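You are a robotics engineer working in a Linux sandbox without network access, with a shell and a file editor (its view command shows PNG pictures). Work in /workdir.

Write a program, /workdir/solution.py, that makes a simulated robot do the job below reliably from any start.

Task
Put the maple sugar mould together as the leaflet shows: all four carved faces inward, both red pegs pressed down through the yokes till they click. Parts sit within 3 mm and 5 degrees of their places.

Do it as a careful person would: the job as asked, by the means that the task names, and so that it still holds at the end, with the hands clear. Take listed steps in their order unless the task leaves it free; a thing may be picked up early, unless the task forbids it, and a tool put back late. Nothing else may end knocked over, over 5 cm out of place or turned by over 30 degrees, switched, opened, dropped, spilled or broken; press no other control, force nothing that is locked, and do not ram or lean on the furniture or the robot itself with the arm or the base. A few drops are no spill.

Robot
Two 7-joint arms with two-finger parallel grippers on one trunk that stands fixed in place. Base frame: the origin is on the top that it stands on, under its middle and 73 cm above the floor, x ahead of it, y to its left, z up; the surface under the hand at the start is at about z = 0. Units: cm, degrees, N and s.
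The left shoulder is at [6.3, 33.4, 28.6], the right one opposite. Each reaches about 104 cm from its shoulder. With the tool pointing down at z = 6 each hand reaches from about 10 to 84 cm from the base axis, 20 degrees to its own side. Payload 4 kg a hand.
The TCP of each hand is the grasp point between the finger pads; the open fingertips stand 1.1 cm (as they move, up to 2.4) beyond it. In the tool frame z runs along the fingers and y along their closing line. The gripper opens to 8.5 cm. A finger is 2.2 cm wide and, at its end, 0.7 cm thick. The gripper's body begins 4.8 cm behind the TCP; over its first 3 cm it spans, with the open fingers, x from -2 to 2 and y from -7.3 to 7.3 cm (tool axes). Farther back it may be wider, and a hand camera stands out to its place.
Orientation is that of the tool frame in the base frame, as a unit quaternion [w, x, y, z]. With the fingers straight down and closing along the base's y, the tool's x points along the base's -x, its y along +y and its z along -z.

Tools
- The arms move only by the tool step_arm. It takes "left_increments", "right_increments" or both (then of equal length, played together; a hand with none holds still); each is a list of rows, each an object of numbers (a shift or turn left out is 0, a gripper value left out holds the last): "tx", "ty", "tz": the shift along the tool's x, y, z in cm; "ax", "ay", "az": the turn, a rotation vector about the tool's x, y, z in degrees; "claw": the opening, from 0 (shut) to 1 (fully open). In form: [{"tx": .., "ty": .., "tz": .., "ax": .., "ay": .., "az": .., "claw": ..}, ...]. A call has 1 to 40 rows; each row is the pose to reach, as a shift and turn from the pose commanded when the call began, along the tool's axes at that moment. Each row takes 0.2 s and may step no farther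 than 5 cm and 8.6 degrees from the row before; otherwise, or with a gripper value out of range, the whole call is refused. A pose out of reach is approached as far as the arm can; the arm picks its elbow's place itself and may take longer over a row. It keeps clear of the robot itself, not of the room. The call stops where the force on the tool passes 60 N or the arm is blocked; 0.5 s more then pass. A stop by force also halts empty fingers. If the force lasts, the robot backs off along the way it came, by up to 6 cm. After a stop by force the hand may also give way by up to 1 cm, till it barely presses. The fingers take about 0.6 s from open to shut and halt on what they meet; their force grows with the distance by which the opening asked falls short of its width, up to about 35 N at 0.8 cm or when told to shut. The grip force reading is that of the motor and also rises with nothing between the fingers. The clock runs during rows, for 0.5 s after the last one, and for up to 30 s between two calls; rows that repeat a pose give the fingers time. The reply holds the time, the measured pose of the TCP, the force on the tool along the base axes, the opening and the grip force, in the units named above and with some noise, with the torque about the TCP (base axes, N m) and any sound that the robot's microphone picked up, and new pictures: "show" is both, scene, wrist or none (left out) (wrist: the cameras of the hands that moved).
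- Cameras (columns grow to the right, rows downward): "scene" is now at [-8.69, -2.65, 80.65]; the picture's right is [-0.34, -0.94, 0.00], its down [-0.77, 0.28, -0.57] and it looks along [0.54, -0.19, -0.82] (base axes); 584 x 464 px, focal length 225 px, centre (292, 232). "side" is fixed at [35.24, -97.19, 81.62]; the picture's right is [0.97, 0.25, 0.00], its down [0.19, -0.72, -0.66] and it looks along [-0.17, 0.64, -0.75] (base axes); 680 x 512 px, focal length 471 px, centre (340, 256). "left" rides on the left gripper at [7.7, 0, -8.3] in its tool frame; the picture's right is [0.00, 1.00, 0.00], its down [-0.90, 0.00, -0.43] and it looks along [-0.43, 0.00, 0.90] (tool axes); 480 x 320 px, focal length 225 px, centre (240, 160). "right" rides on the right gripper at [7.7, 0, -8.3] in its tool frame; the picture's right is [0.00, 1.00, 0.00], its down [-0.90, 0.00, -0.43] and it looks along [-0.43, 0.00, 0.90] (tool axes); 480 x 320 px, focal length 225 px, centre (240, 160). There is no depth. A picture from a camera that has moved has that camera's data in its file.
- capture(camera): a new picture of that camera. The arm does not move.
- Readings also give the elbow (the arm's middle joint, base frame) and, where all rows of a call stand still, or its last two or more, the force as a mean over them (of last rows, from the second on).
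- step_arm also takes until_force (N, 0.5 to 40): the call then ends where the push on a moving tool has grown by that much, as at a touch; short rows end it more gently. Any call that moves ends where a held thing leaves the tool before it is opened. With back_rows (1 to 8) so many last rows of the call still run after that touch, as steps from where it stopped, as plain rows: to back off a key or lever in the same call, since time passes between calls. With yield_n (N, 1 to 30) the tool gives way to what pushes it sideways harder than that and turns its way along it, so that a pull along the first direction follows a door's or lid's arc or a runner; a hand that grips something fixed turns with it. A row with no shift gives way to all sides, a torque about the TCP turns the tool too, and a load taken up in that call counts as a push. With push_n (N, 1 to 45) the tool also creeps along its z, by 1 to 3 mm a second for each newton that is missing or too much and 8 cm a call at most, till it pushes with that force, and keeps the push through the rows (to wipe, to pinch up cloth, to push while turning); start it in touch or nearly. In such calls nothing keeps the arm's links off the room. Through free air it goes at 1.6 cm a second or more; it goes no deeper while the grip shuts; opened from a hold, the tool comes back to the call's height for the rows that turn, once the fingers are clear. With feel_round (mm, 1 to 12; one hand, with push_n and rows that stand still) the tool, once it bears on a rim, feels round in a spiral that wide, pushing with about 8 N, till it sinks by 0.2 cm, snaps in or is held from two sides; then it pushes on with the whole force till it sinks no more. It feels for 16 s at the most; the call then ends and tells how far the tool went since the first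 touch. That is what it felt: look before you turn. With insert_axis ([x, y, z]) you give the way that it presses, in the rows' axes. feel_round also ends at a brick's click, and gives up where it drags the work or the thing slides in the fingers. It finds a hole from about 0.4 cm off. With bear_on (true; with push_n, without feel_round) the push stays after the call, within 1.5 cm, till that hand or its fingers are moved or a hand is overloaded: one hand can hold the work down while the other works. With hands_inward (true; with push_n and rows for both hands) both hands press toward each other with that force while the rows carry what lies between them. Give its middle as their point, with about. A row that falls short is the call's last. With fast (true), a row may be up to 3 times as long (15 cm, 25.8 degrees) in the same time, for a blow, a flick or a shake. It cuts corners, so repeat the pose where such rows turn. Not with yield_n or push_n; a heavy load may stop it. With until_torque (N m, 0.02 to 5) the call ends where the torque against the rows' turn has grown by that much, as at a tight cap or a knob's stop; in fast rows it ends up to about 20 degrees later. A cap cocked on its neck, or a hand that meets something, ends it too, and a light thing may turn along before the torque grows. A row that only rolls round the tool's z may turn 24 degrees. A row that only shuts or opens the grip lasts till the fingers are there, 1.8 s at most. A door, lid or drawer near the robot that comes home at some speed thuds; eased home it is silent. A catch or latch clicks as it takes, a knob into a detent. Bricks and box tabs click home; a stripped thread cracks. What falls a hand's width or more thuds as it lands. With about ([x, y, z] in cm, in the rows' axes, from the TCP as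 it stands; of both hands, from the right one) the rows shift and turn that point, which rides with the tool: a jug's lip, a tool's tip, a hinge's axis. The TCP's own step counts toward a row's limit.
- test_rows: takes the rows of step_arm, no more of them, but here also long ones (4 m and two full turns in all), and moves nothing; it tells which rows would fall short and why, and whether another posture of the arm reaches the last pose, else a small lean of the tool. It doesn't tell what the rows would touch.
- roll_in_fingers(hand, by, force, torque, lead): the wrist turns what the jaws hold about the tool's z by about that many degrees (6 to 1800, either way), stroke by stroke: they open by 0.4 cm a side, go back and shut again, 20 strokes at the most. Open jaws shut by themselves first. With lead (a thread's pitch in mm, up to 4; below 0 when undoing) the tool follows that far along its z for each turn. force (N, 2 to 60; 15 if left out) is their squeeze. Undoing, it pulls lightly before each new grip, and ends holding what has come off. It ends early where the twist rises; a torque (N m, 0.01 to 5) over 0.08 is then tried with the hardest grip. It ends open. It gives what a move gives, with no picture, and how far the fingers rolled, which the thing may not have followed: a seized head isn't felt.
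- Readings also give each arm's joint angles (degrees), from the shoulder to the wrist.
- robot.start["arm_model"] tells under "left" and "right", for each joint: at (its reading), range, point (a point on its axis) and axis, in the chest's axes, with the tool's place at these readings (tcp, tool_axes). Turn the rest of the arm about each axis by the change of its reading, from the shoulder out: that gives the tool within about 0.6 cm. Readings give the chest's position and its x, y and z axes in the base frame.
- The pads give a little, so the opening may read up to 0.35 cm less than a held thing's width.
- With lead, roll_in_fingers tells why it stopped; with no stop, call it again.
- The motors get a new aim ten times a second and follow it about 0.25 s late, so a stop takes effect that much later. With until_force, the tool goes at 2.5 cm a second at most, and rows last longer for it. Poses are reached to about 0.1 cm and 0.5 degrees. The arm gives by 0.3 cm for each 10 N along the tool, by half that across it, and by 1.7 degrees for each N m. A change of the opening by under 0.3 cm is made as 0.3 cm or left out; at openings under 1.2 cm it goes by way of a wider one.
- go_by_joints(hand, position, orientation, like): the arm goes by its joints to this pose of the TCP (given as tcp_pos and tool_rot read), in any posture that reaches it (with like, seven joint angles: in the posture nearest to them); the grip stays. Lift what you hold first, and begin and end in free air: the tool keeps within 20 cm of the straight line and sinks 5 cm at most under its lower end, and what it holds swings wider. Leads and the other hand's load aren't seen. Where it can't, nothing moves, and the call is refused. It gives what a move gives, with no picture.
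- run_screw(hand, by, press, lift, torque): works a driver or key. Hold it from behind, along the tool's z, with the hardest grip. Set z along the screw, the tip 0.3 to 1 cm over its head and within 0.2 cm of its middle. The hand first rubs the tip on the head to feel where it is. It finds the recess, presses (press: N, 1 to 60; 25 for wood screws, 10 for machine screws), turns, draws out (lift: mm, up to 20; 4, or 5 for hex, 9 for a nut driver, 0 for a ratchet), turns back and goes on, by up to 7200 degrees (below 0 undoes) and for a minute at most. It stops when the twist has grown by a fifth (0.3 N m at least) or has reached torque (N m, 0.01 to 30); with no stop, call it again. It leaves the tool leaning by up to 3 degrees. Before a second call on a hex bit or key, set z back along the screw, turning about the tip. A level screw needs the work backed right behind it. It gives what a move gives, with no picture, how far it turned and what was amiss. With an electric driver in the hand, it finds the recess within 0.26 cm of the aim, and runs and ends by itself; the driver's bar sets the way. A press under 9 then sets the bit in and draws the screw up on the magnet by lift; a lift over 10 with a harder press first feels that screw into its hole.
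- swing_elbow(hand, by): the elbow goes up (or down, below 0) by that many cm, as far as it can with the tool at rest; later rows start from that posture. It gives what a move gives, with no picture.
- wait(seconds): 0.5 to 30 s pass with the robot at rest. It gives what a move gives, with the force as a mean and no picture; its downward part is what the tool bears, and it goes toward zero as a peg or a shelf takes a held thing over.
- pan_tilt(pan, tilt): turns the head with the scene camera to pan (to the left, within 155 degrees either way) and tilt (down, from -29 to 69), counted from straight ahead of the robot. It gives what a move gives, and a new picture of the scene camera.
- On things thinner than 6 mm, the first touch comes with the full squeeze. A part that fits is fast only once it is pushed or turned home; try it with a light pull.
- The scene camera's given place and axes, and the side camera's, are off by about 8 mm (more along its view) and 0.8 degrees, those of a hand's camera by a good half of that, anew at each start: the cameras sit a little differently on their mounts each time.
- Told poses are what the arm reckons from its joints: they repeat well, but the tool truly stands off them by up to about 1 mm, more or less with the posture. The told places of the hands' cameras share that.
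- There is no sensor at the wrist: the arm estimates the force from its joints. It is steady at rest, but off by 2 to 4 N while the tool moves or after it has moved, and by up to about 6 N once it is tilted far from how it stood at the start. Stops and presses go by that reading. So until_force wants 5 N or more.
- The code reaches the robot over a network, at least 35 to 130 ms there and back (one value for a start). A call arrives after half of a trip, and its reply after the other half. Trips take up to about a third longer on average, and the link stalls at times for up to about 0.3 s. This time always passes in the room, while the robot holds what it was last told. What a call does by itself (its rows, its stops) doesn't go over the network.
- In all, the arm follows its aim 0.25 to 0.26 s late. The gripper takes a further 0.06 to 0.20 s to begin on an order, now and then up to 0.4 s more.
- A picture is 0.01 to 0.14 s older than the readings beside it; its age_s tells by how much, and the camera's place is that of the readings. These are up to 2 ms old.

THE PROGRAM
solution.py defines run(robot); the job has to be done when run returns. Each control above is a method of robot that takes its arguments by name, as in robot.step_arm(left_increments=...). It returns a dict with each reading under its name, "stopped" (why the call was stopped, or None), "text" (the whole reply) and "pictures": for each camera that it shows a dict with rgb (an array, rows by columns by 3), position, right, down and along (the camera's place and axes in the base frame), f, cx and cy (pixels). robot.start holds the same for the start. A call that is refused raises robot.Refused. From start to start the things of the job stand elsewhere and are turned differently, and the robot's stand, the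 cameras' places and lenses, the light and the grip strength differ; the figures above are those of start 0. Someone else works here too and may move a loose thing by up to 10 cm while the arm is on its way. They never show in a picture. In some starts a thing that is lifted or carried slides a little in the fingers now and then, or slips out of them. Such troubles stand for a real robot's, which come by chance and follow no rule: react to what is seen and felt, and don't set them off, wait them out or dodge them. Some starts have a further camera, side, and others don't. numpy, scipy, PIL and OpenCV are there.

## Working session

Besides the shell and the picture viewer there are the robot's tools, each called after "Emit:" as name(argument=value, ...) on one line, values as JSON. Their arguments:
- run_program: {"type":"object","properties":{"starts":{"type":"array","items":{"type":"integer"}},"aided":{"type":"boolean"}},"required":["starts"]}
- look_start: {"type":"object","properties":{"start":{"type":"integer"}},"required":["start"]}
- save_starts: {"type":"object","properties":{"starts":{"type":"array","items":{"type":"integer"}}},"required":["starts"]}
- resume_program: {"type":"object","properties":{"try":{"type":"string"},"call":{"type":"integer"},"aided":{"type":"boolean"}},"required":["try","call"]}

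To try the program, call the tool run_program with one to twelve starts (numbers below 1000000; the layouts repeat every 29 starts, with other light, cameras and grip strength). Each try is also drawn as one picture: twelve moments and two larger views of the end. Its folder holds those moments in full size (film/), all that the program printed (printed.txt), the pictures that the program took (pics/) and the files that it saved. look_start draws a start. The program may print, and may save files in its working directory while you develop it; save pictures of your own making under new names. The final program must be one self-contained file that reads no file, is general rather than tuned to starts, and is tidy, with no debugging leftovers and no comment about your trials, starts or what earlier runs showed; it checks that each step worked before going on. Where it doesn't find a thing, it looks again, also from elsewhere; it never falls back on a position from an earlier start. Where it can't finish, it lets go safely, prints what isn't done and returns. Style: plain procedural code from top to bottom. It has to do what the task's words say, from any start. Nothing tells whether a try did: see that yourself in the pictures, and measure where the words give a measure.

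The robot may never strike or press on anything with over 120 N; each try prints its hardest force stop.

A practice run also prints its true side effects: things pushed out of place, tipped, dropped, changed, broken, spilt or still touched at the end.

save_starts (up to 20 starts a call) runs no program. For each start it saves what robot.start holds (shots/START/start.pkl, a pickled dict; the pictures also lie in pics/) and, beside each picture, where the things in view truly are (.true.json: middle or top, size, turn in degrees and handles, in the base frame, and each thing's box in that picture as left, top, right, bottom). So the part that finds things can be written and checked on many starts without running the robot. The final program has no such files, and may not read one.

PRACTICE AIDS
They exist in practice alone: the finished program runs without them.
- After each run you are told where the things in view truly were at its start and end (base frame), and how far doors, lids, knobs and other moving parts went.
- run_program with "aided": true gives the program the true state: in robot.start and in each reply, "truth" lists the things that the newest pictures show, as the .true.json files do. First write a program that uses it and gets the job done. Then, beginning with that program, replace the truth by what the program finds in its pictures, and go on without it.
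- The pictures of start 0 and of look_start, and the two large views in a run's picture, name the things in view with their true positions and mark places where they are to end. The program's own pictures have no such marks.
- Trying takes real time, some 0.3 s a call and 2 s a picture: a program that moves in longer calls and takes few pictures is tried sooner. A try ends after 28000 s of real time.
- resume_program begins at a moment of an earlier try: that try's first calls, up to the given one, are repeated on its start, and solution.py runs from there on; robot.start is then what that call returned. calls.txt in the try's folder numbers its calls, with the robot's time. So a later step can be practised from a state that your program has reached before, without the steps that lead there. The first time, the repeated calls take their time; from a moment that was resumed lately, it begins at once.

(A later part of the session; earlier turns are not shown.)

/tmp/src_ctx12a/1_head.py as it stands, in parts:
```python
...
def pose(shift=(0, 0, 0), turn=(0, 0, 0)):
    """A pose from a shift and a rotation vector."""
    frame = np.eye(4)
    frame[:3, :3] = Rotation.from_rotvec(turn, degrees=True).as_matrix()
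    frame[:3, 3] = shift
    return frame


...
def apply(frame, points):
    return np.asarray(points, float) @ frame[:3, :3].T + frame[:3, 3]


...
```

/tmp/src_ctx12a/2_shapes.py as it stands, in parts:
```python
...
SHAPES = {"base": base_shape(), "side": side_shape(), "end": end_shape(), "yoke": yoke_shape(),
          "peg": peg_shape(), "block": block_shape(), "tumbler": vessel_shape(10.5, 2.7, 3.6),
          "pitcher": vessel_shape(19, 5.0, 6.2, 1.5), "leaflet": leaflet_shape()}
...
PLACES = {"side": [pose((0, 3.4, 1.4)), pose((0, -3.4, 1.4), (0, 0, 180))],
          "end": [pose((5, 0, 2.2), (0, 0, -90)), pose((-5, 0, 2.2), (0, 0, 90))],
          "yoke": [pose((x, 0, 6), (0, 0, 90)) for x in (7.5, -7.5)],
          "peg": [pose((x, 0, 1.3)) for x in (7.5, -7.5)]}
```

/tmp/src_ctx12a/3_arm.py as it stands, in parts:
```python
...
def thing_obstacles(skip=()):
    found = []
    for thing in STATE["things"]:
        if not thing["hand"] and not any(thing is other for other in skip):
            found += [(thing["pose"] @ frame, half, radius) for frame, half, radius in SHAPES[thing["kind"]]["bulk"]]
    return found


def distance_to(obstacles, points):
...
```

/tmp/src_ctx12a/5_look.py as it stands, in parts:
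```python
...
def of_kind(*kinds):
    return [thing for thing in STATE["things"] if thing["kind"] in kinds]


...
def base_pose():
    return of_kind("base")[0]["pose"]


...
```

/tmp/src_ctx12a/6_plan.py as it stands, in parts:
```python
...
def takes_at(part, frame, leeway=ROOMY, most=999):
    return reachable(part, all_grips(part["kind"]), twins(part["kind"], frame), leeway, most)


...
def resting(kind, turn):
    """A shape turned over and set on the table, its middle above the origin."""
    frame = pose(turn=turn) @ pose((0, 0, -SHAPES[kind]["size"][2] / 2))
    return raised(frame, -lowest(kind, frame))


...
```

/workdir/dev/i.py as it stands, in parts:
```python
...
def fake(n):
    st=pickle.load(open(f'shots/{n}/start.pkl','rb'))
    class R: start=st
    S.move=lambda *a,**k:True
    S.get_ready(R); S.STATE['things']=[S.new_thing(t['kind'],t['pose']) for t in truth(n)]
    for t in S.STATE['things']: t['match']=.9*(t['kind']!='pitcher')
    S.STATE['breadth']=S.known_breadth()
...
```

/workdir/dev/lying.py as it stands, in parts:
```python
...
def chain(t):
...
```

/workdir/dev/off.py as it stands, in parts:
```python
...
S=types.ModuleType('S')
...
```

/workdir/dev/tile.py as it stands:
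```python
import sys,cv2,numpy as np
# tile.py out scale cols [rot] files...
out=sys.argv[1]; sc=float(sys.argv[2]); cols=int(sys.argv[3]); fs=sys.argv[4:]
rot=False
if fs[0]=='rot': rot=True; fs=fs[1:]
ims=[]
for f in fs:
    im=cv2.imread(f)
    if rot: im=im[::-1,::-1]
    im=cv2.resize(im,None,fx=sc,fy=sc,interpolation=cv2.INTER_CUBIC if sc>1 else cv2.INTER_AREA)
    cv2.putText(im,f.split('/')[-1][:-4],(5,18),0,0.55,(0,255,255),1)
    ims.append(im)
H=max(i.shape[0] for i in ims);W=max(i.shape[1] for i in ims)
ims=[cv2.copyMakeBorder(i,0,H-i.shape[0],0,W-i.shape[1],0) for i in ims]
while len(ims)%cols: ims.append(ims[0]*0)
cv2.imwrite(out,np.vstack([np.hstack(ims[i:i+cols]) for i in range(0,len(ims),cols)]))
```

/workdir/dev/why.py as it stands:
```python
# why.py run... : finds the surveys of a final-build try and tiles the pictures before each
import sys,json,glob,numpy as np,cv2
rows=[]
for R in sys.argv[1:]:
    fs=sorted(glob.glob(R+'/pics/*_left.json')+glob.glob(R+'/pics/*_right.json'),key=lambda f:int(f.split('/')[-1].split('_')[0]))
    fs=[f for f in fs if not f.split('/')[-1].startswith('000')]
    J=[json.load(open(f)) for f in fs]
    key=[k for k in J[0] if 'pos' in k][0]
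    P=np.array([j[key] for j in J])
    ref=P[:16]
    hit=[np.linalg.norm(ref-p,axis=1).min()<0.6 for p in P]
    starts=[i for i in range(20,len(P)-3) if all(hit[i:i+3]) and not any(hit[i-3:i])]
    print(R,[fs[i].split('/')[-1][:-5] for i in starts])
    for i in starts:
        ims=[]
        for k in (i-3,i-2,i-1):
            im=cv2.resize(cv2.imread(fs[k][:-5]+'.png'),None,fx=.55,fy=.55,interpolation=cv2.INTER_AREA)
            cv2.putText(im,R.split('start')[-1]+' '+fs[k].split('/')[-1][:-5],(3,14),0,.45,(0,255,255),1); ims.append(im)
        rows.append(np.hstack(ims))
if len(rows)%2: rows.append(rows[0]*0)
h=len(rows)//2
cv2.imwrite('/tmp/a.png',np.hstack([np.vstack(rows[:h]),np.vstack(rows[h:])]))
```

```bash
cd /workdir && for f in dev/case.py dev/pl.py dev/fake.py dev/drops.py dev/lying.py; do echo "== $f"; head -60 $f | cut -c1-200; done; ls shots | tr '\n' ' '
```

```text
== dev/case.py
import sys; sys.path.insert(0,'/workdir/dev')
from off import *
def case(name):
    V,st,kind=pickle.load(open(glob.glob(f'/tmp/cases/*{name}*')[0],'rb'))
    for v in V:
        for k in('image','tint','red'): v[k]=v[k].astype(np.float32)
    S.STATE.clear(); S.STATE.update(st)
    for t in S.STATE["things"]:
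        if t["place"] is not None: t["place"] = next(q for q in S.PLACES[t["kind"]] if np.allclose(q, t["place"]))
    return V,kind
def crops(V,c,things=(),n=4,img=None,sc=2.2,w=190,h=140):
    ims=[]
    for v in sorted((v for v in V if S.is_in_sight(v,c[None],[])[0]),key=lambda v:np.linalg.norm(S.eye(v)[:3,3]-c))[:n]:
        im=draw(dict(v,image=img(v)) if img else v,things,sc=sc,cover=False); u=S.project(v,c)[0]; x,y=int((479-u[0])*sc),int((319-u[1])*sc); im=np.pad(im,((h,h),(w,w),(0,0))); ims.append(im[y:y+2*h,x
    return ims
if __name__=='__main__':
    ims=[]
    for name in sys.argv[1:]:
        V,kind=case(name); ims+=crops(V,S.base_pose()[:3,3]+[0,0,5])
    sheet(ims,4,'/tmp/a.png')
== dev/pl.py
import sys;sys.path.insert(0,'/workdir/dev')
from case import *
import time
from lying import chain
T=pickle.load(open('/tmp/cases/truth.p','rb'))
for name in sys.argv[1:]:
    V,kind=case(name); key=[k for k in T if name in k][0]
    f=T[key]; t=S.new_thing(kind,f); t['faced']=True
    S.STATE['things'].append(t); S.STATE['shunned']=[]
    t0=time.time()
    print(name,kind,S.twist(S.inverse(S.base_pose())@f).round(1),' '.join(chain(t)),f'{time.time()-t0:.0f}s',flush=True)
== dev/fake.py
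import pickle,numpy as np,sys
sys.path.insert(0,'.')
import solution as S
from scipy.spatial.transform import Rotation
class R:
    class Refused(Exception): pass
    def __init__(s,n): s.start=pickle.load(open(f'shots/{n}/start.pkl','rb')); s.r=dict(s.start)
    def put(s,h,q):
        T=S.forward(h,q)[0][0]; s.r=dict(s.r); s.r[h+'_joint angles']=list(np.round(q,1)); s.r[h+'_tcp_pos']=T[:3,3]; s.r[h+'_tool_rot']=np.roll(Rotation.from_matrix(T[:3,:3]).as_quat(),1); return s.r
    def go_by_joints(s,hand,position,orientation,like): return s.put(hand,np.array(like))
    def capture(s,camera): return {'pictures':s.start['pictures']}
    def step_arm(s,**k):
        for h in S.HANDS:
            if h+'_increments' in k:
                T0=S.tool_pose(h);q=S.joints(h)
                for r in k[h+'_increments']:
                    q=S.follow(h,q,T0@S.pose([r.get(a,0) for a in('tx','ty','tz')],[r.get(a,0) for a in('ax','ay','az')]))[0][0]
                s.put(h,q)
        return s.r
if __name__=='__main__': S.run(R(int(sys.argv[1])))
== dev/drops.py


# ---- dev only: lets parts fall on purpose, to practise the recovery
STOP_AFTER = 16
FATE, DROPPED = {}, []
_move, _gbj, _pick, _law = move, go_by_joints, pick, look_at_work
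def pick(thing, grip):
    if "rng" not in FATE: FATE["rng"] = np.random.default_rng(int(abs(STATE["robot"].start["left_tcp_pos"][0]) * 1000) + SALT)
    r = FATE["rng"]; FATE["how"] = None
    if r.random() < CHANCE[thing["kind"]] and DROPPED.count(thing["kind"]) < 1:
        FATE.update(how=r.choice(["lift", "travel", "above"], p=WHERE), z=(thing["pose"] @ grip["tool"])[2, 3] + r.uniform(4, 12), share=r.random() ** 0.6, n=r.integers(1, 4))
    return _pick(thing, grip)
def drop(hand):
    r = FATE["rng"]; part = held_parts()[0]; DROPPED.append(part["kind"]); how = FATE["how"]; FATE["how"] = None
    tilt = dict(ax=float(np.clip(r.normal(0, 3), -2.9, 2.9)), ay=float(np.clip(r.normal(0, 3), -2.9, 2.9)))
    if how == "above": tilt = {k: v * 0.3 for k, v in tilt.items()}
    step(hand, [tilt, {k: 2 * v for k, v in tilt.items()}])
    note("DROP left the tool", how, part["kind"], tool_pose(hand)[:3, 3])
    step(hand, [{"claw": min(1, (width(hand) + 1.5) / 8.5)}] * 5); step(hand, [{"claw": 0}] * 3)
def move(hand, *targets, **k):
    if FATE.get("how") == "lift" and is_holding(hand) and targets[-1][2, 3] > FATE["z"]:
        _move(hand, raised(targets[-1], FATE["z"] - targets[-1][2, 3]), **k); drop(hand); return False
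    return _move(hand, *targets, **k)
def go_by_joints(hand, posture, splits=2):
    if FATE.get("how") == "travel" and is_holding(hand) and splits == 2:
        _gbj(hand, joints(hand) + FATE["share"] * (posture - joints(hand)), 1); drop(hand); return False
    return _gbj(hand, posture, splits)
def look_at_work(thing, *a, **k):
    if FATE.get("how") == "above":
        FATE["n"] -= 1
        if FATE["n"] == 0: drop(thing["hand"])
    return _law(thing, *a, **k)
_ns = next_step
def next_step():
    global STOP_AFTER
    if STATE["reading"]["time"] > 3300: STOP_AFTER = -1; print("TIME CAP"); return False
    return _ns()
SALT, CHANCE, WHERE = 3, dict(side=0.25, end=0.35, yoke=0.35, peg=0.45), [0.2, 0.45, 0.35]
== dev/lying.py
# lying.py seed count : planner on parts that lie flat near where they stood
import sys;sys.path.insert(0,'/workdir/dev'); 
from i import *
def setup(n,kind,rng):
    fake(n)
    for k in S.PLACES:
        if k==kind: break
        for t,pl in zip(S.of_kind(k),S.PLACES[k]): t['place']=pl; t['pose']=S.base_pose()@pl
    t=S.of_kind(kind)[rng.integers(2)]
    turn={'side':[(90,0,0),(-90,0,0)],'end':[(90,0,0),(-90,0,0),(90,0,0),(-90,0,0),(0,90,0)],'yoke':[(90,0,0),(90,0,0),(180,0,0)],'peg':[(0,85.5,0)]}[kind]
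    turn=turn[rng.integers(len(turn))]; p0=t['pose'][:3,3]*[1,1,0]
    for _ in range(500):
        share=rng.random()**3; c=p0+share*(S.base_pose()[:3,3]-p0)+np.r_[rng.normal(0,4.5,2),0]
        f=S.pose(c,(0,0,rng.uniform(0,360)))@S.resting(kind,turn)
        if S.distance_to(S.thing_obstacles([t])+S.fixed_robot(),S.apply(f,S.SHAPES[kind]['skin'])).min()>0.05: break
    t['pose']=f; return t,turn
def chain(t):
    out=[]; kind=t['kind']
    for _ in range(6):
        p=S.plan_move(kind,[t],S.ROOMY)
        if not p:
            q=S.plan_push(t)
            if not q: return out+['STUCK']
            out.append(f'push{q[0][0]}{np.linalg.norm(q[3]):.0f}'); t['pose']=S.pose(q[3]-0.9*S.unit(q[3]))@t['pose']; continue
        _,g,pl=p; tilt=[round(np.degrees(np.arccos(np.clip(-(s[0]@g['tool'])[2,2],-1,1)))) for s in g['stops']]
        t['pose']=g['stops'][-1][0]
        out.append(f"{g['hand'][0].upper()}{g['cost']:.0f}/{tilt[0]},{tilt[1]}"+(f'*{np.abs(t["pose"][2,:3]).argmax()}' if pl is None else ''))
        if pl is not None: return out
    return out+['LOOP']
if __name__=='__main__':
  for seed in range(int(sys.argv[1]),int(sys.argv[2])):
    rng=np.random.default_rng(seed); kind=list(S.PLACES)[seed%4]; n=rng.integers(29); t,turn=setup(n,kind,rng); t0=time.time(); c=S.middle_of(t)[:2].round()
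    print(seed,n,kind,turn[:2],c,' '.join(chain(t)),f'{time.time()-t0:.0f}s',flush=True)
0 1 10 11 12 13 14 15 16 17 18 19 2 20 21 22 23 24 25 26 27 28 3 4 5 6 7 8 9 
```

Emit:
save_starts(starts=[299,296,301])

```text
shots/299: start.pkl, pics/000_scene.true.json, pics/000_right.true.json, pics/000_left.true.json, pics/000_side.true.json
shots/296: start.pkl, pics/000_scene.true.json, pics/000_right.true.json, pics/000_left.true.json, pics/000_side.true.json
shots/301: start.pkl, pics/000_scene.true.json, pics/000_right.true.json, pics/000_left.true.json, pics/000_side.true.json
```

```bash
cd /workdir && cat dev/i.py dev/off.py | cut -c1-220; cat src/4_vision.py | sed -n 1,140p
```

```text
import sys;sys.path.insert(0,'dev')
from off import *
def fake(n):
    st=pickle.load(open(f'shots/{n}/start.pkl','rb'))
    class R: start=st
    S.move=lambda *a,**k:True
    S.get_ready(R); S.STATE['things']=[S.new_thing(t['kind'],t['pose']) for t in truth(n)]
    for t in S.STATE['things']: t['match']=.9*(t['kind']!='pitcher')
    S.STATE['breadth']=S.known_breadth()
def solve():
    out=[]
    for _ in range(16):
        kinds=[k for k in S.PLACES if S.free_places(k) and S.loose_ones(k)]
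        if not kinds: break
        kind=kinds[0]; p=S.plan_move(kind,S.loose_ones(kind),S.ROOMY)
        if not p:
            out.append(kind+'-NONE'); t=S.loose_ones(kind)[0]; t['place']=S.free_places(kind)[0]; t['pose']=S.base_pose()@t['place']; continue
        t,g,pl=p; tilt=[round(np.degrees(np.arccos(np.clip(-(s[0]@g['tool'])[2,2],-1,1)))) for s in g['stops']]
        out.append(f"{kind[0]}{g['hand'][0].upper()}{g['cost']:.0f}"+(f"/{tilt[0]},{tilt[1]}" if max(tilt) else '')+('*' if pl is None else ''))
        t['pose']=g['stops'][-1][0]; t['place']=pl
    return out
if __name__=='__main__':
  for n in map(int,sys.argv[1:]):
    fake(n);t0=time.time(); out=solve()
    print(n,np.round(S.STATE['breadth']),' '.join(out),f'{time.time()-t0:.0f}s',flush=True)
import pickle,numpy as np,sys,glob,json,cv2,time,types
np.set_printoptions(precision=3,suppress=True,linewidth=170)
S=types.ModuleType('S')
import os
src=''.join(open(f).read() for f in sorted(glob.glob('/workdir/src/*.py')))
open('/tmp/S_cat.py','w').write(src);cv2.setNumThreads(1)
S.note=lambda *a:print(*a) if os.environ.get("V") else None
S.force=lambda hand:0
exec(compile(src,'/tmp/S_cat.py','exec'),S.__dict__)
KIND={'mould base':'base','mould side':'side','mould end':'end','notched yoke':'yoke','locking peg':'peg','peg block':'block','plastic tumbler':'tumbler','water pitcher':'pitcher','leaflet':'leaflet'}
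def truth(n):
    out={}
    for f in glob.glob(f'/workdir/shots/{n%29}/pics/*.true.json'):
        for t in json.load(open(f))['things']:
            if t['name'] in KIND: out[(t['name'],tuple(t['centre']))]=t
    return [thing_of(t) for t in out.values()]
def thing_of(t):
    k=KIND[t['name']]
    return dict(kind=k,hand=None,held=None,pose=S.pose((*t['centre'][:2],t['foot_top_z'][0]),(0,0,t['yaw']+(90 if k=='yoke' else 0)))@S.pose((2.45*(k=='pitcher'),0,0)))
def load(n):
    V,st=pickle.load(open(glob.glob(f'/workdir/runs/00[5-9]_start{n}/survey.pkl')[0],'rb'))
    S.STATE.clear();S.STATE.update(things=[],wall=58.,askew={h:np.eye(4) for h in S.HANDS},mount={})
    S.read_arm_models(st)
    for h in S.HANDS:
        t=np.mean([S.twist(S.inverse(v['tool'])@S.camera_pose(v['pic'])) for v in V if v['hand']==h],0); S.STATE['mount'][h]=S.pose(t[:3],t[3:])
    views=[]
    for v in V:
        S.STATE['reading']={**{h+'_joint angles':v['joints'][h] for h in S.HANDS},**{h+'_width':v['width'] for h in S.HANDS}}
        views.append(S.make_view(v['hand'],v['pic']))
    return views
def draw(view,things,sc=2,cover=True):
    im=np.clip(view['image'],0,255).astype(np.uint8)[:,:,::-1].copy()
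    if cover: im[view['cover']<900]=im[view['cover']<900]*.6+np.array([100,0,0])
    im=cv2.resize(im,None,fx=sc,fy=sc,interpolation=cv2.INTER_CUBIC)
    for t in things:
        p,w,tr=S.clear_edges(view,t)
        if len(p)==0: continue
        u=S.project(view,S.apply(S.pose_in(view,t),p))[0]
        for a,b in zip(u,tr):
            x,y=((a+.5)*sc-.5).round().astype(int); 
            if sc>3: cv2.circle(im,(int(x),int(y)),1,(0,255,0) if b>.5 else (255,255,0),-1)
            else: im[y,x]=(0,255,0) if b>.5 else (255,255,0)
    return im[::-1,::-1]
def sheet(ims,cols,out):
    ims=list(ims)
    while len(ims)%cols: ims.append(ims[0]*0)
    cv2.imwrite(out,np.vstack([np.hstack(ims[i:i+cols]) for i in range(0,len(ims),cols)]))
def show(t): 
    p=t['pose'];return f"{t['kind']}({p[0,3]:.2f},{p[1,3]:.2f},{np.degrees(np.arctan2(p[1,0],p[0,0])):.1f}) m{t.get('match',0):.2f} n{t.get('count',0):.0f}"


# ---------------------------------------------------------------- pictures

def camera_pose(picture):
    frame = pose(picture["position"])
    frame[:3, :3] = Rotation.from_matrix(np.c_[picture["right"], picture["down"], picture["along"]]).as_matrix()
    return frame


def eye(view):
    """The pose of a view's camera, with the corrections that the fits have found."""
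    return view["told"] @ view["jitter"] @ STATE["askew"][view["hand"]]


def view_tool(view):
    return view["told"] @ view["jitter"] @ inverse(STATE["mount"][view["hand"]])


def project(view, points):
    """The pixels and the depths of points."""
    local = apply(inverse(eye(view)), points)
    depth = local[..., 2]
    return local[..., :2] / np.maximum(depth, 0.5)[..., None] * view["f"] + view["centre"], depth


def read_at(image, pixels):
    height, length = image.shape[:2]
    return image[np.clip(np.rint(pixels[..., 1]), 0, height - 1).astype(int),
                 np.clip(np.rint(pixels[..., 0]), 0, length - 1).astype(int)]


def robot_cover(view):
    """For each pixel, the depth from which the robot or the picture's border hides things."""
    height, length = view["image"].shape[:2]
    balls = []
    for hand in HANDS:
        tools, places, _ = forward(hand, joints(hand))
        balls += [np.r_[centre, 6.0] for centre in arm_balls(places)[0, :-2 if hand == view["hand"] else None]]
        if hand != view["hand"]:
            own = hand_balls(width(hand))
            balls += list(np.c_[apply(tools[0], own[:, :3]), own[:, 3] + 0.5])
    for frame, half, radius in fixed_robot():
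        spread = grid(*(np.linspace(-reach, reach, int(reach / 1.5) + 1) for reach in half))
        balls += [np.r_[centre, radius + 0.5] for centre in apply(frame, spread)]
    balls = np.array(balls)
    centres = apply(inverse(eye(view)), balls[:, :3])
    rays = (grid(np.arange(1.5, height, 4), np.arange(1.5, length, 4))[:, ::-1] - view["centre"]) / view["f"]
    rays = unit(np.c_[rays, np.ones(len(rays))])
    far = rays @ centres.T
    hits = (far > 0) & ((centres ** 2).sum(axis=1) - far ** 2 < balls[:, 3] ** 2)
    cover = np.where(hits, far * rays[:, 2:], 999).min(axis=1).astype(np.float32).reshape(-1, length // 4)
    cover = cv2.resize(cover, (length, height), interpolation=cv2.INTER_NEAREST)
    half, tip = view["opening"] / 2, fingertip(view["opening"])
    knuckle = np.interp(view["opening"], (0, 3.4, 8.5), (4.8, 5.6, 6.1))
    pad = np.r_[grid((-1.1, 1.1), (half, half + 0.8), [tip]),
                grid((-1.1, 1.1), (half, half + 1.5), (tip - 0.6, tip - 4))]
    link = np.r_[grid((-1.4, 1.4), (half + 0.4, half + 2.6), [tip - 4]), grid((-2, 2), (0, knuckle + 2), [-6.5])]
    for part in (pad, link):
        for mirror in (1, -1):
            pixels = project(view, apply(view_tool(view), part * [1, mirror, 1]))[0]
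            cv2.fillConvexPoly(cover, cv2.convexHull(np.rint(pixels).astype(np.int32)), 0)
    cover[[0, -1]], cover[:, [0, -1]] = 0, 0
    return cv2.erode(cover, np.ones((9, 9)))


def doubled_slopes(image):
    """The edges' strength and direction at each pixel, as a complex number of twice the gradient's angle."""
    slope = cv2.Sobel(image, -1, 1, 0, scale=0.125) + 1j * cv2.Sobel(image, -1, 0, 1, scale=0.125)
    return (slope ** 2).sum(axis=2)


def edge_field(image):
    """The doubled slopes as two layers, scaled so that each distinct edge counts about alike."""
    doubled = doubled_slopes(image)
    doubled = doubled / (cv2.dilate(np.abs(doubled).astype(np.float32), np.ones((3, 3))) + 30)
    return np.dstack([doubled.real, doubled.imag]).astype(np.float32)


def colours_of(view):
    """How surely each pixel shows something more colourful than the grey table, and how surely something red."""
    smooth = cv2.GaussianBlur(view["image"], (0, 0), 0.8)
    hue = np.log(smooth + 8)
    hue -= hue.mean(axis=2, keepdims=True)
    pixels, depth = project(view, grid(np.arange(0, 45, 0.7), np.arange(-60, 45, 0.7), [0]))
    table = read_at(hue, pixels[read_at(view["cover"], pixels) > depth])
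    table = table[np.argsort(np.linalg.norm(table, axis=1))[:len(table) * 2 // 3]]
    grey = np.median(table, axis=0) if len(table) else 0
    tint = (np.linalg.norm(hue - grey, axis=2) - 0.04) / 0.07
    red = np.minimum(*(((smooth / np.exp(grey)) @ mix - 8) / 16 for mix in ([1, -3, 2], [1, -1, 0])))
    return np.clip(tint, 0, 1), np.clip(red, 0, 1)


def make_view(hand, picture):
    image = cv2.GaussianBlur(picture["rgb"].astype(np.float32), (0, 0), 0.5)
    view = {"hand": hand, "told": camera_pose(picture), "jitter": np.eye(4), "image": image, "f": picture["f"],
            "centre": np.array([picture["cx"], picture["cy"]]) - 0.5, "opening": width(hand)}
    view["cover"] = robot_cover(view)
    view["tint"], view["red"] = colours_of(view)
    return view


def look(hand):
    return make_view(hand, call("capture", camera=hand)["pictures"][hand])


def pose_in(view, thing):
    """Where a thing was when a picture was taken."""
    if not thing["hand"]:
        return thing["pose"]
    own = view if thing["hand"] == view["hand"] else view.get("partner")
    return (view_tool(own) if own else tool_pose(thing["hand"])) @ thing["held"]


def is_in_sight(view, points, things):
    """Tells which points neither the robot nor any of these things hides."""
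    pixels, depth = project(view, points)
    seen = (depth > 2) & (read_at(view["cover"], pixels) > depth)
    origin = eye(view)[:3, 3]
    for thing in things:
        if not seen.any():
            break
        form, back = SHAPES[thing["kind"]], inverse(pose_in(view, thing))
        local, start = apply(back, points), apply(back, origin)
        miss = np.linalg.norm(np.cross([0, 0, form["size"][2] / 2] - start, unit(local - start)), axis=1)
        near = seen & (miss < np.linalg.norm(form["size"]) / 2)
        seen[near] = ~is_hidden(local[near], start, form["solids"])
    return seen


def outline(view, kind, frame):
    """A shape's edge points, with the flanks of its round parts as this view has them."""
    form = SHAPES[kind]
    if not form["cones"]:
        return form["edges"]
    start, flanks = apply(inverse(frame), eye(view)[:3, 3]), []
    for low, high, low_radius, high_radius in form["cones"]:
        radius = low_radius + (high_radius - low_radius) * (start[2] - low) / (high - low)
        if radius < 0.95 * np.hypot(*start[:2]):
            for angle in np.arctan2(start[1], start[0]) + np.arccos(radius / np.hypot(*start[:2])) * np.array([1, -1]):
```

```bash
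cd /workdir && cat > /tmp/c299.py <<'E'
import sys;sys.path.insert(0,'/workdir/dev')
from i import *
from lying import chain
def setup(flip=90,dp=(0,0)):
    fake(299)
    base=S.of_kind('base')[0]; base['pose']=S.pose((16.3,-14.9,0),(0,0,13))
    for k in ('side','end'):
        for t,pl in zip(S.of_kind(k),S.PLACES[k]): t['place']=pl; t['pose']=S.base_pose()@pl
    y0,y1=S.of_kind('yoke'); y0['place']=S.PLACES['yoke'][0]; y0['pose']=S.base_pose()@y0['place']
    y1['pose']=S.pose((38.4,-23.6,0),(0,0,120))@S.resting('yoke',(flip,0,0))
    p=S.of_kind('pitcher')[0]; p['pose']=S.pose((*dp,0))@p['pose']
    return y1
if __name__=='__main__':
  for flip in (90,-90):
    t=setup(flip); t0=time.time()
    print([(x['kind'],x['pose'][:2,3].round(1)) for x in S.of_kind('pitcher','tumbler','leaflet','block')])
    print('room',S.distance_to(S.thing_obstacles([t]),S.apply(t['pose'],S.SHAPES['yoke']['skin'])).min())
    print('takes',len(S.takes_at(t,t['pose'],S.ROOMY)),len(S.takes_at(t,t['pose'],S.BRUSHING)),time.time()-t0)
    print(flip,chain(t),time.time()-t0)
E
OMP_NUM_THREADS=1 python3 /tmp/c299.py; cd runs/033_start299/pics; python3 ../../../dev/tile.py /tmp/a.png 1 3 rot 658_right.png 663_right.png 670_right.png 728_right.png 731_right.png 736_right.png
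```

```text
[('tumbler', array([ 49., -58.])), ('tumbler', array([ 46., -49.])), ('block', array([ 34.8, -50.4])), ('tumbler', array([ 49., -40.])), ('pitcher', array([ 45., -20.])), ('leaflet', array([49.6, 16.5]))]
room 0.6453573967059123
takes 0 0 0.7271227836608887
90 ['STUCK'] 27.00093102455139
[('tumbler', array([ 49., -58.])), ('tumbler', array([ 46., -49.])), ('block', array([ 34.8, -50.4])), ('tumbler', array([ 49., -40.])), ('pitcher', array([ 45., -20.])), ('leaflet', array([49.6, 16.5]))]
room 0.6453573967059123
takes 0 0 0.3774394989013672
-90 ['STUCK'] 23.80212926864624
```

View /tmp/a.png

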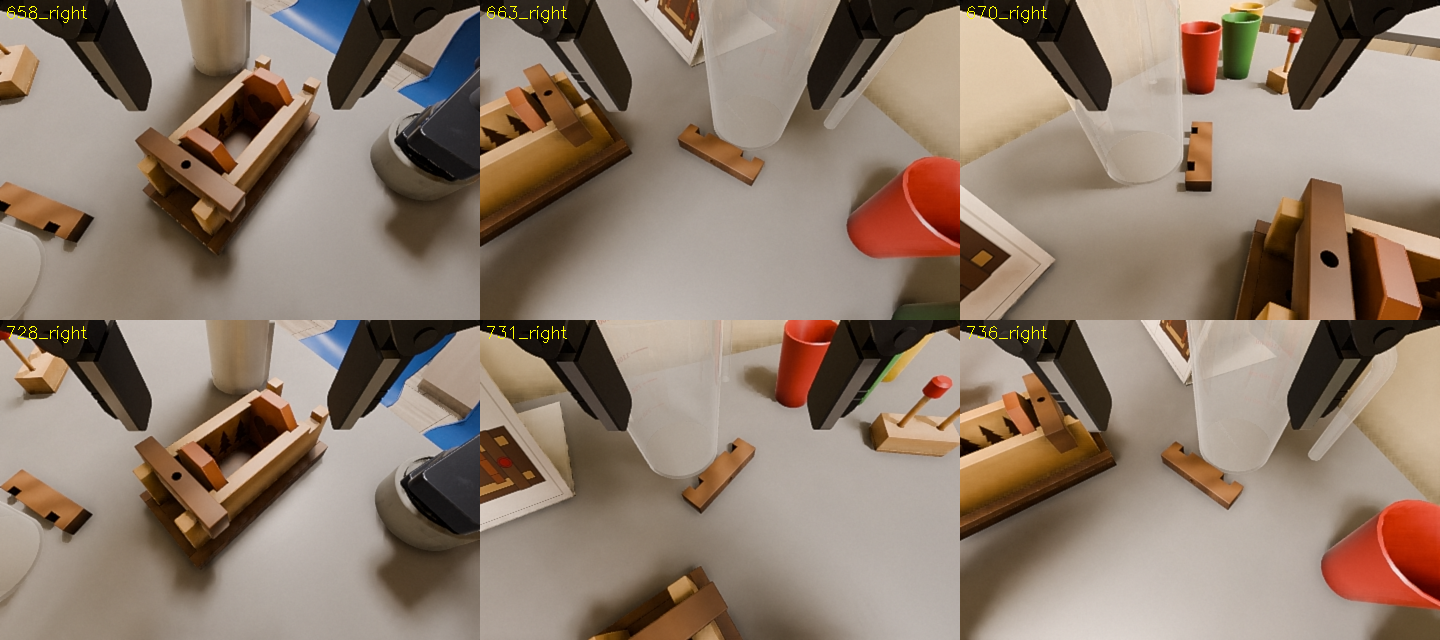

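```bash
cd /workdir && python3 dev/why.py runs/033_start296 runs/033_start301; grep -v "capture\|go_by_joints$\|step_arm$" runs/033_start296/calls.txt | head; cat runs/033_start296/printed.txt
```

```text
runs/033_start296 ['179_left', '292_left', '510_left', '569_left', '688_left']
runs/033_start301 ['213_left', '296_left', '375_left', '562_left', '719_left']
The mould is together.
```

View /tmp/a.png

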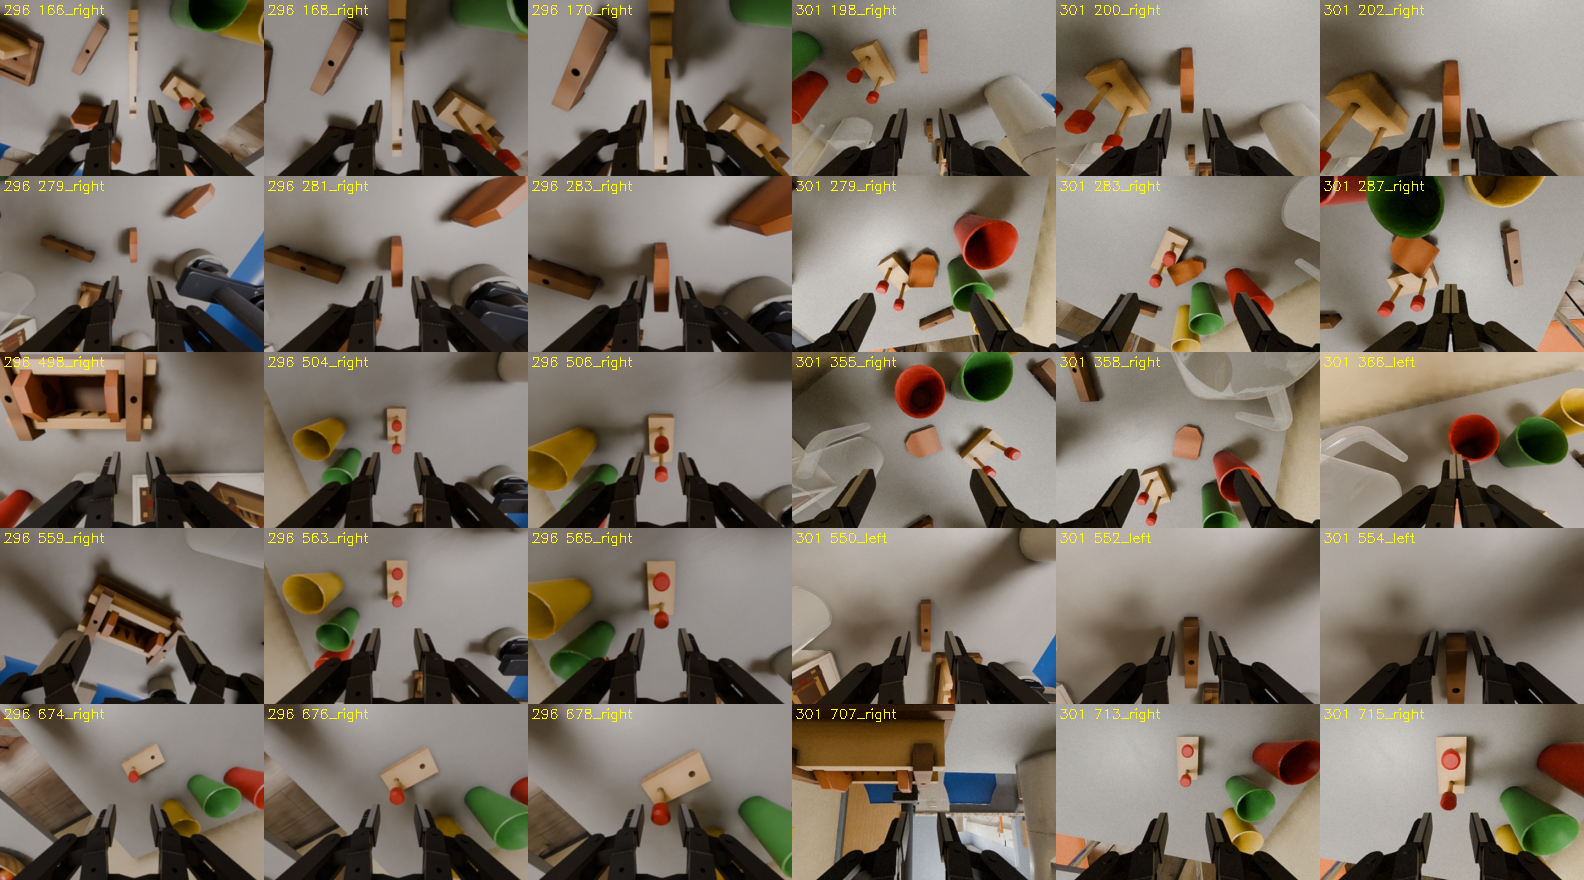

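View /workdir/runs/033_start296/film.png

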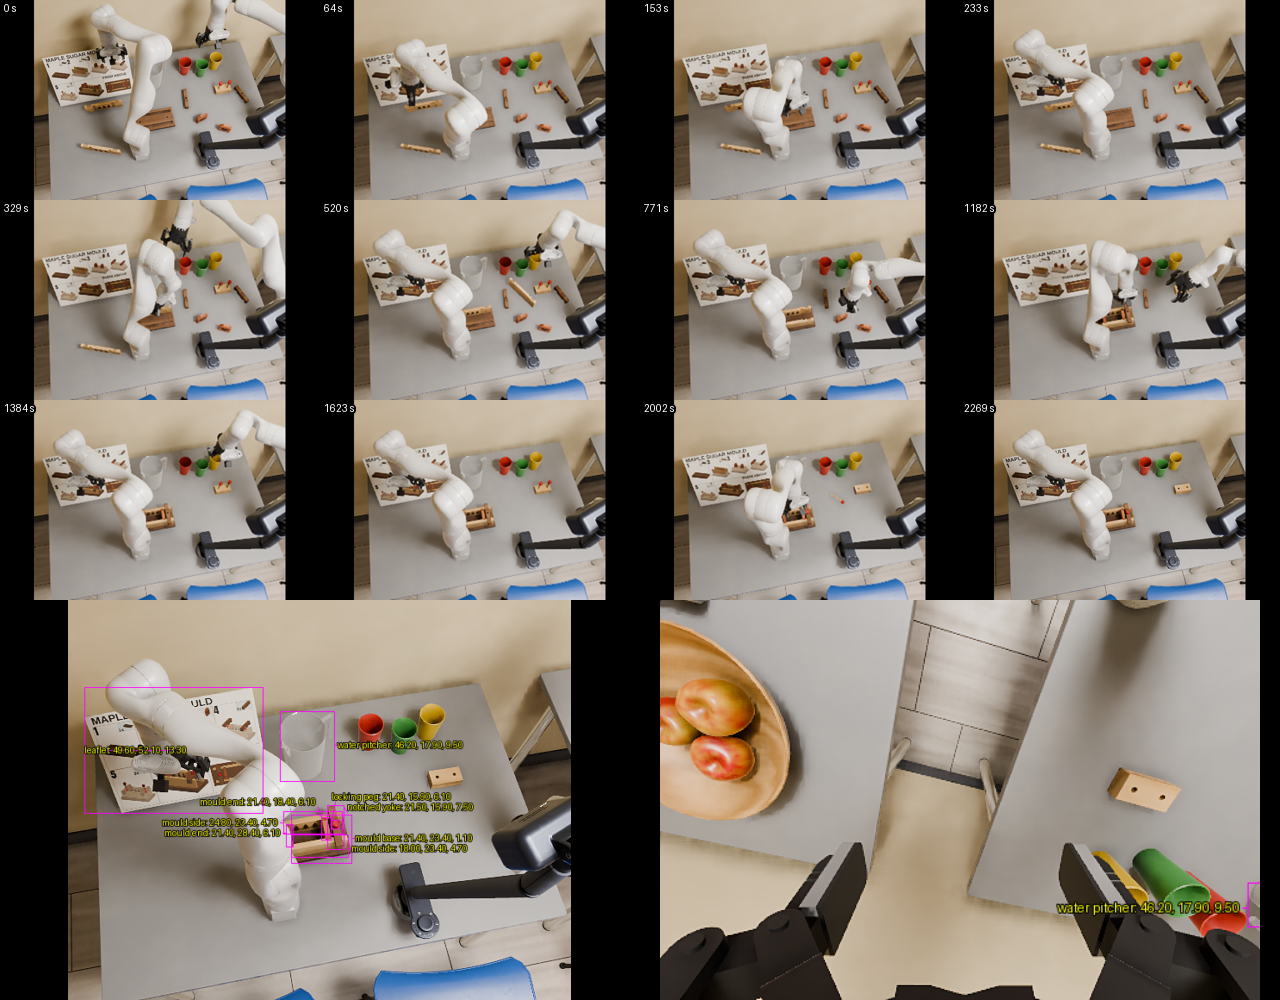

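```bash
cd /workdir/runs && cat > /tmp/seq.py <<'E'
import sys
L=[l.split() for l in open(sys.argv[1]+'/calls.txt')]
lo,hi=int(sys.argv[2]),int(sys.argv[3]); t=0; out=[]
for l in L:
    n,tt,k=int(l[0]),float(l[1]),l[3]
    if lo<=n<=hi: out.append((f'[{n}]' if n%10==0 else '')+{'capture':'c','go_by_joints':'g','step_arm':f'S{tt-t:.1f}'}[k])
    t=tt
print(' '.join(out))
E
python3 /tmp/seq.py 033_start296 60 764; ls 033_start296/pics/*.png | xargs -n1 basename | sort -n | awk -F_ '$1>=600' | tr '\n' ' ' | sed 's/.png//g'
```

```text
[60]c g g g c g g g g c [70]S3.9 g g g g c S4.0 c S2.2 c [80]S1.4 S2.0 S1.7 g g g g c c S5.0 [90]c c S1.7 c c S2.0 S2.8 S0.9 c c [100]S2.6 S1.6 S1.8 c c S8.9 g g g g [110]c S4.1 c S2.3 c S1.5 S1.9 S1.8 g g [120]g g g c c S7.5 S2.9 S1.4 S1.6 S1.9 [130]c S4.7 g g g c S4.0 c S2.2 c [140]S1.2 S1.9 S1.1 S1.6 g g S1.5 c g c [150]g c g c g c g c g c [160]g c g g S1.7 c g c g c [170]g c g c g c g c g c [180]g g c g g c g g c g [190]g g c g g g c g g g [200]c g g c g g c S3.7 g g [210]g c S4.2 c S2.3 c S1.4 S2.0 S1.8 g [220]g c S4.5 c S2.5 c S2.3 S2.9 S8.0 S1.5 [230]S1.0 c S3.0 S1.5 S1.8 c S7.4 g g c [240]S4.1 c S2.3 c S1.4 S1.8 g g S2.0 g [250]g g c g c g c g c g [260]c g c g c g c g g S1.6 [270]c g c g c g c g c g [280]c g c g c g g g c g [290]g c g g g c g g c g [300]g c g g g c g g c S7.0 [310]g g c S4.1 c S2.2 c S1.2 S2.0 S1.7 [320]g g g c c S3.8 c c S2.3 c [330]c S2.1 S2.8 S4.9 c c S1.3 S1.5 S1.8 c [340]c S5.1 g g c S4.0 c S2.2 c S1.3 [350]S1.9 S1.8 g g g g g c c S2.8 [360]c c S2.0 c c S2.0 S2.8 S4.9 c c [370]S1.5 S1.6 S1.8 c c S12.9 g g g g [380]g g c S4.1 c S2.2 c S1.4 S1.9 S1.8 [390]g S2.0 g c c S4.9 c c S2.1 c [400]c S2.4 S2.6 c c S2.2 c c S2.2 S1.6 [410]S1.1 c c S7.1 g g g c S4.1 c [420]S2.2 c S1.4 S1.9 S1.8 g g g S2.6 g [430]c c S4.0 c c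 S2.0 c c S1.9 S2.6 [440]c c S2.2 c c S2.0 S1.7 S1.4 c c [450]S16.3 g g g c S3.7 c S1.7 g g [460]c g c g c g c g c g [470]c g c g c g g S1.6 c g [480]c g c g c g c g c g [490]c g c g g c g g c g [500]g c g g g c g c S30.9 g [510]g c S3.8 c S1.8 g g c g c [520]g c g c g c g c g c [530]g c g g S1.4 c g c g c [540]g c g c g c g c g c [550]g g c g g c g g c g [560]g g c g g c g g c S31.6 [570]g g g g g c S3.8 c S2.2 c [580]S1.5 S1.9 S1.8 g g g g c c S4.1 [590]c c S4.2 c c S4.2 S2.7 S6.0 c c [600]S1.3 S1.6 S1.7 c c S7.2 g g g c [610]S3.5 S3.9 S4.9 S1.3 S1.0 S14.6 g g c S3.8 [620]c S2.2 c S1.5 S1.9 S1.9 g g S0.7 g [630]g S1.6 c g c g c g c g [640]c g c g c g c g g S1.6 [650]c g c g c g c g c g [660]c g c g c g g c g g [670]c g g c g g g g c g [680]g g c g g c g g c g [690]g c g g c S13.8 g g g c [700]S4.0 c S2.2 c S1.5 S1.9 S1.8 g g g [710]g g c c S4.1 c c S3.6 c c [720]S3.5 S2.8 S6.0 c c S2.0 S1.6 S1.7 c c [730]S5.6 g g g c S3.4 S3.2 S4.5 S1.1 S1.0 [740]g S2.1 g c g g c g g c [750]g g g g c g g g c g [760]g c g g g
600_right 602_right 606_left 609_left 612_left 616_right 619_right 622_right 630_left 632_left 634_left 642_left 643_right 645_left 646_right 648_left 649_right 653_left 654_right 658_left 659_right 664_left 674_right 676_right 678_right 688_left 690_left 692_left 695_left 697_left 699_left 701_left 703_left 707_right 709_right 711_right 713_right 715_right 717_right 719_right 721_right 724_left 728_left 731_left 736_right 740_right 743_right 746_right 749_right 752_right 757_left 760_left 762_left 771_left 772_right 774_left 775_right 777_left 778_right 782_left 783_right 787_left 788_right 793_left 802_left 805_left 808_left 814_right 818_right 821_right 
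```

```bash
cd /workdir/runs/033_start296/pics && ls *.png | sort -n | awk -F_ '$1>=140 && $1<=345' | tr '\n' ' ' | sed 's/.png//g'; echo; cat 283_right.json; echo; cat 170_right.json; python3 ../../../dev/tile.py /tmp/a.png 0.85 4 rot 279_right.png 283_right.png 292_left.png $(ls *.png | sort -n | awk -F_ '$1>=294 && $1<=345' | sed -n '1p;3p;9p;11p;13p;16p;18p;20p;21p')
```

```text
141_left 152_left 153_right 160_left 166_right 168_right 170_right 179_left 181_left 183_left 185_left 187_left 190_left 192_left 194_left 199_right 201_right 203_right 205_right 207_right 209_right 212_right 214_right 217_left 220_left 224_left 228_right 233_right 237_right 241_right 244_right 249_right 251_right 253_right 259_right 262_right 264_right 270_right 274_right 279_right 281_right 283_right 292_left 294_left 297_left 299_left 301_left 303_left 305_left 307_left 312_right 314_right 316_right 318_right 320_right 322_right 324_right 326_right 331_left 334_left 338_right 342_right 345_right 
{"position": [19.22, -9.54, 15.69], "right": [-0.9563, -0.2925, -0.0004], "down": [-0.2646, 0.8644, 0.4275], "along": [-0.1247, 0.4089, -0.904], "f": 224.7, "cx": 240.0, "cy": 160.0, "age_s": 0.039}
{"position": [38.64, -2.34, 14.61], "right": [0.4988, -0.8667, -0.0], "down": [-0.7838, -0.4512, 0.4268], "along": [-0.37, -0.2129, -0.9043], "f": 224.7, "cx": 240.0, "cy": 160.0, "age_s": 0.024}
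```

View /tmp/a.png

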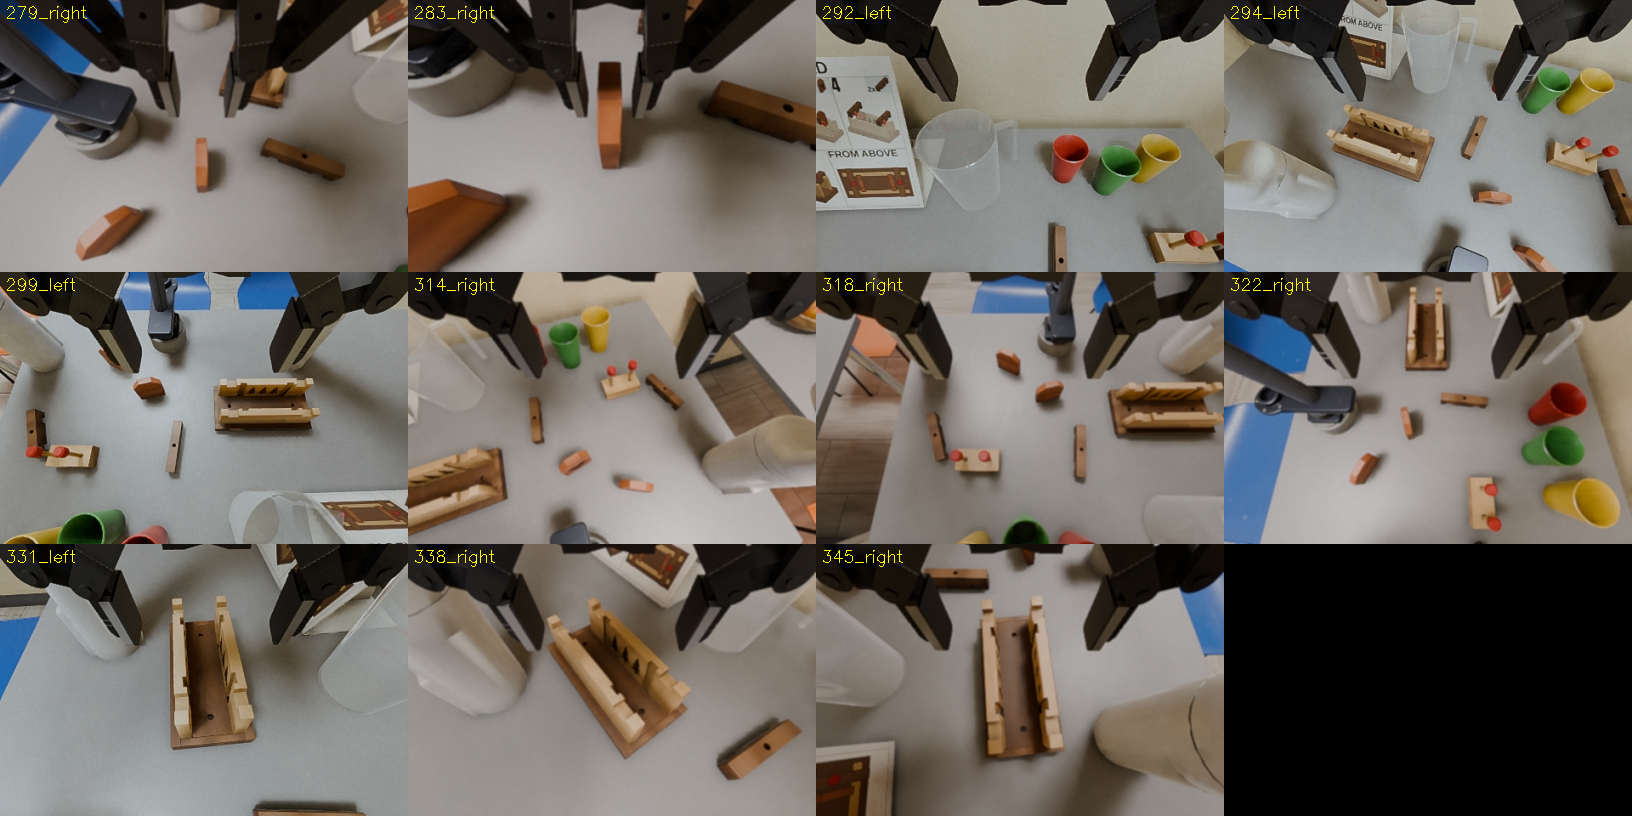

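```bash
cd /workdir/runs && sed -n '238,253p;621,632p' 033_start296/calls.txt | tr '\n' ';'; echo; grep -h "STOP" 0[12]*/log.txt 031*/log.txt | sed 's/\[[0-9]* [0-9]*s\] //; s/row [0-9]*/row N/; s/(left hand)//; s/(right hand)//' | cut -c1-120 | sort | uniq -c | sort -rn | head -20
```

```text
238 771.1 s go_by_joints;239 771.1 s capture;240 775.2 s step_arm;241 775.2 s capture;242 777.5 s step_arm;243 777.5 s capture;244 778.9 s step_arm;245 780.7 s step_arm;246 781.9 s go_by_joints;247 784.4 s go_by_joints;248 786.4 s step_arm;249 789.5 s go_by_joints;250 793.0 s go_by_joints;251 806.8 s go_by_joints;252 806.9 s capture;253 809.6 s go_by_joints;621 1851.0 s step_arm;622 1851.0 s capture;623 1852.5 s step_arm;624 1854.4 s step_arm;625 1856.3 s step_arm;626 1857.5 s go_by_joints;627 1864.8 s go_by_joints;628 1865.5 s step_arm;629 1874.2 s go_by_joints;630 1888.0 s go_by_joints;631 1889.6 s step_arm;632 1889.7 s capture;
   1308 STOP step_arm stopped in row N : the force on the tool changed by as much as was asked; the commanded pose now lies on t
     54 STOP step_arm stopped in row N : the held thing left the tool; the commanded pose is now the measured one
     42 STOP go_by_joints stopped : the held thing left the tool; the commanded pose is now the measured one
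      2 STOP step_arm stopped in row N : the force on the tool passed its limit at 68 N (the readings are from after the stop); 
      1 STOP step_arm stopped in row N : the force on the tool passed its limit at 70 N (the readings are from after the stop); 
      1 STOP step_arm stopped in row N : the force on the tool passed its limit at 69 N (the readings are from after the stop); 
```

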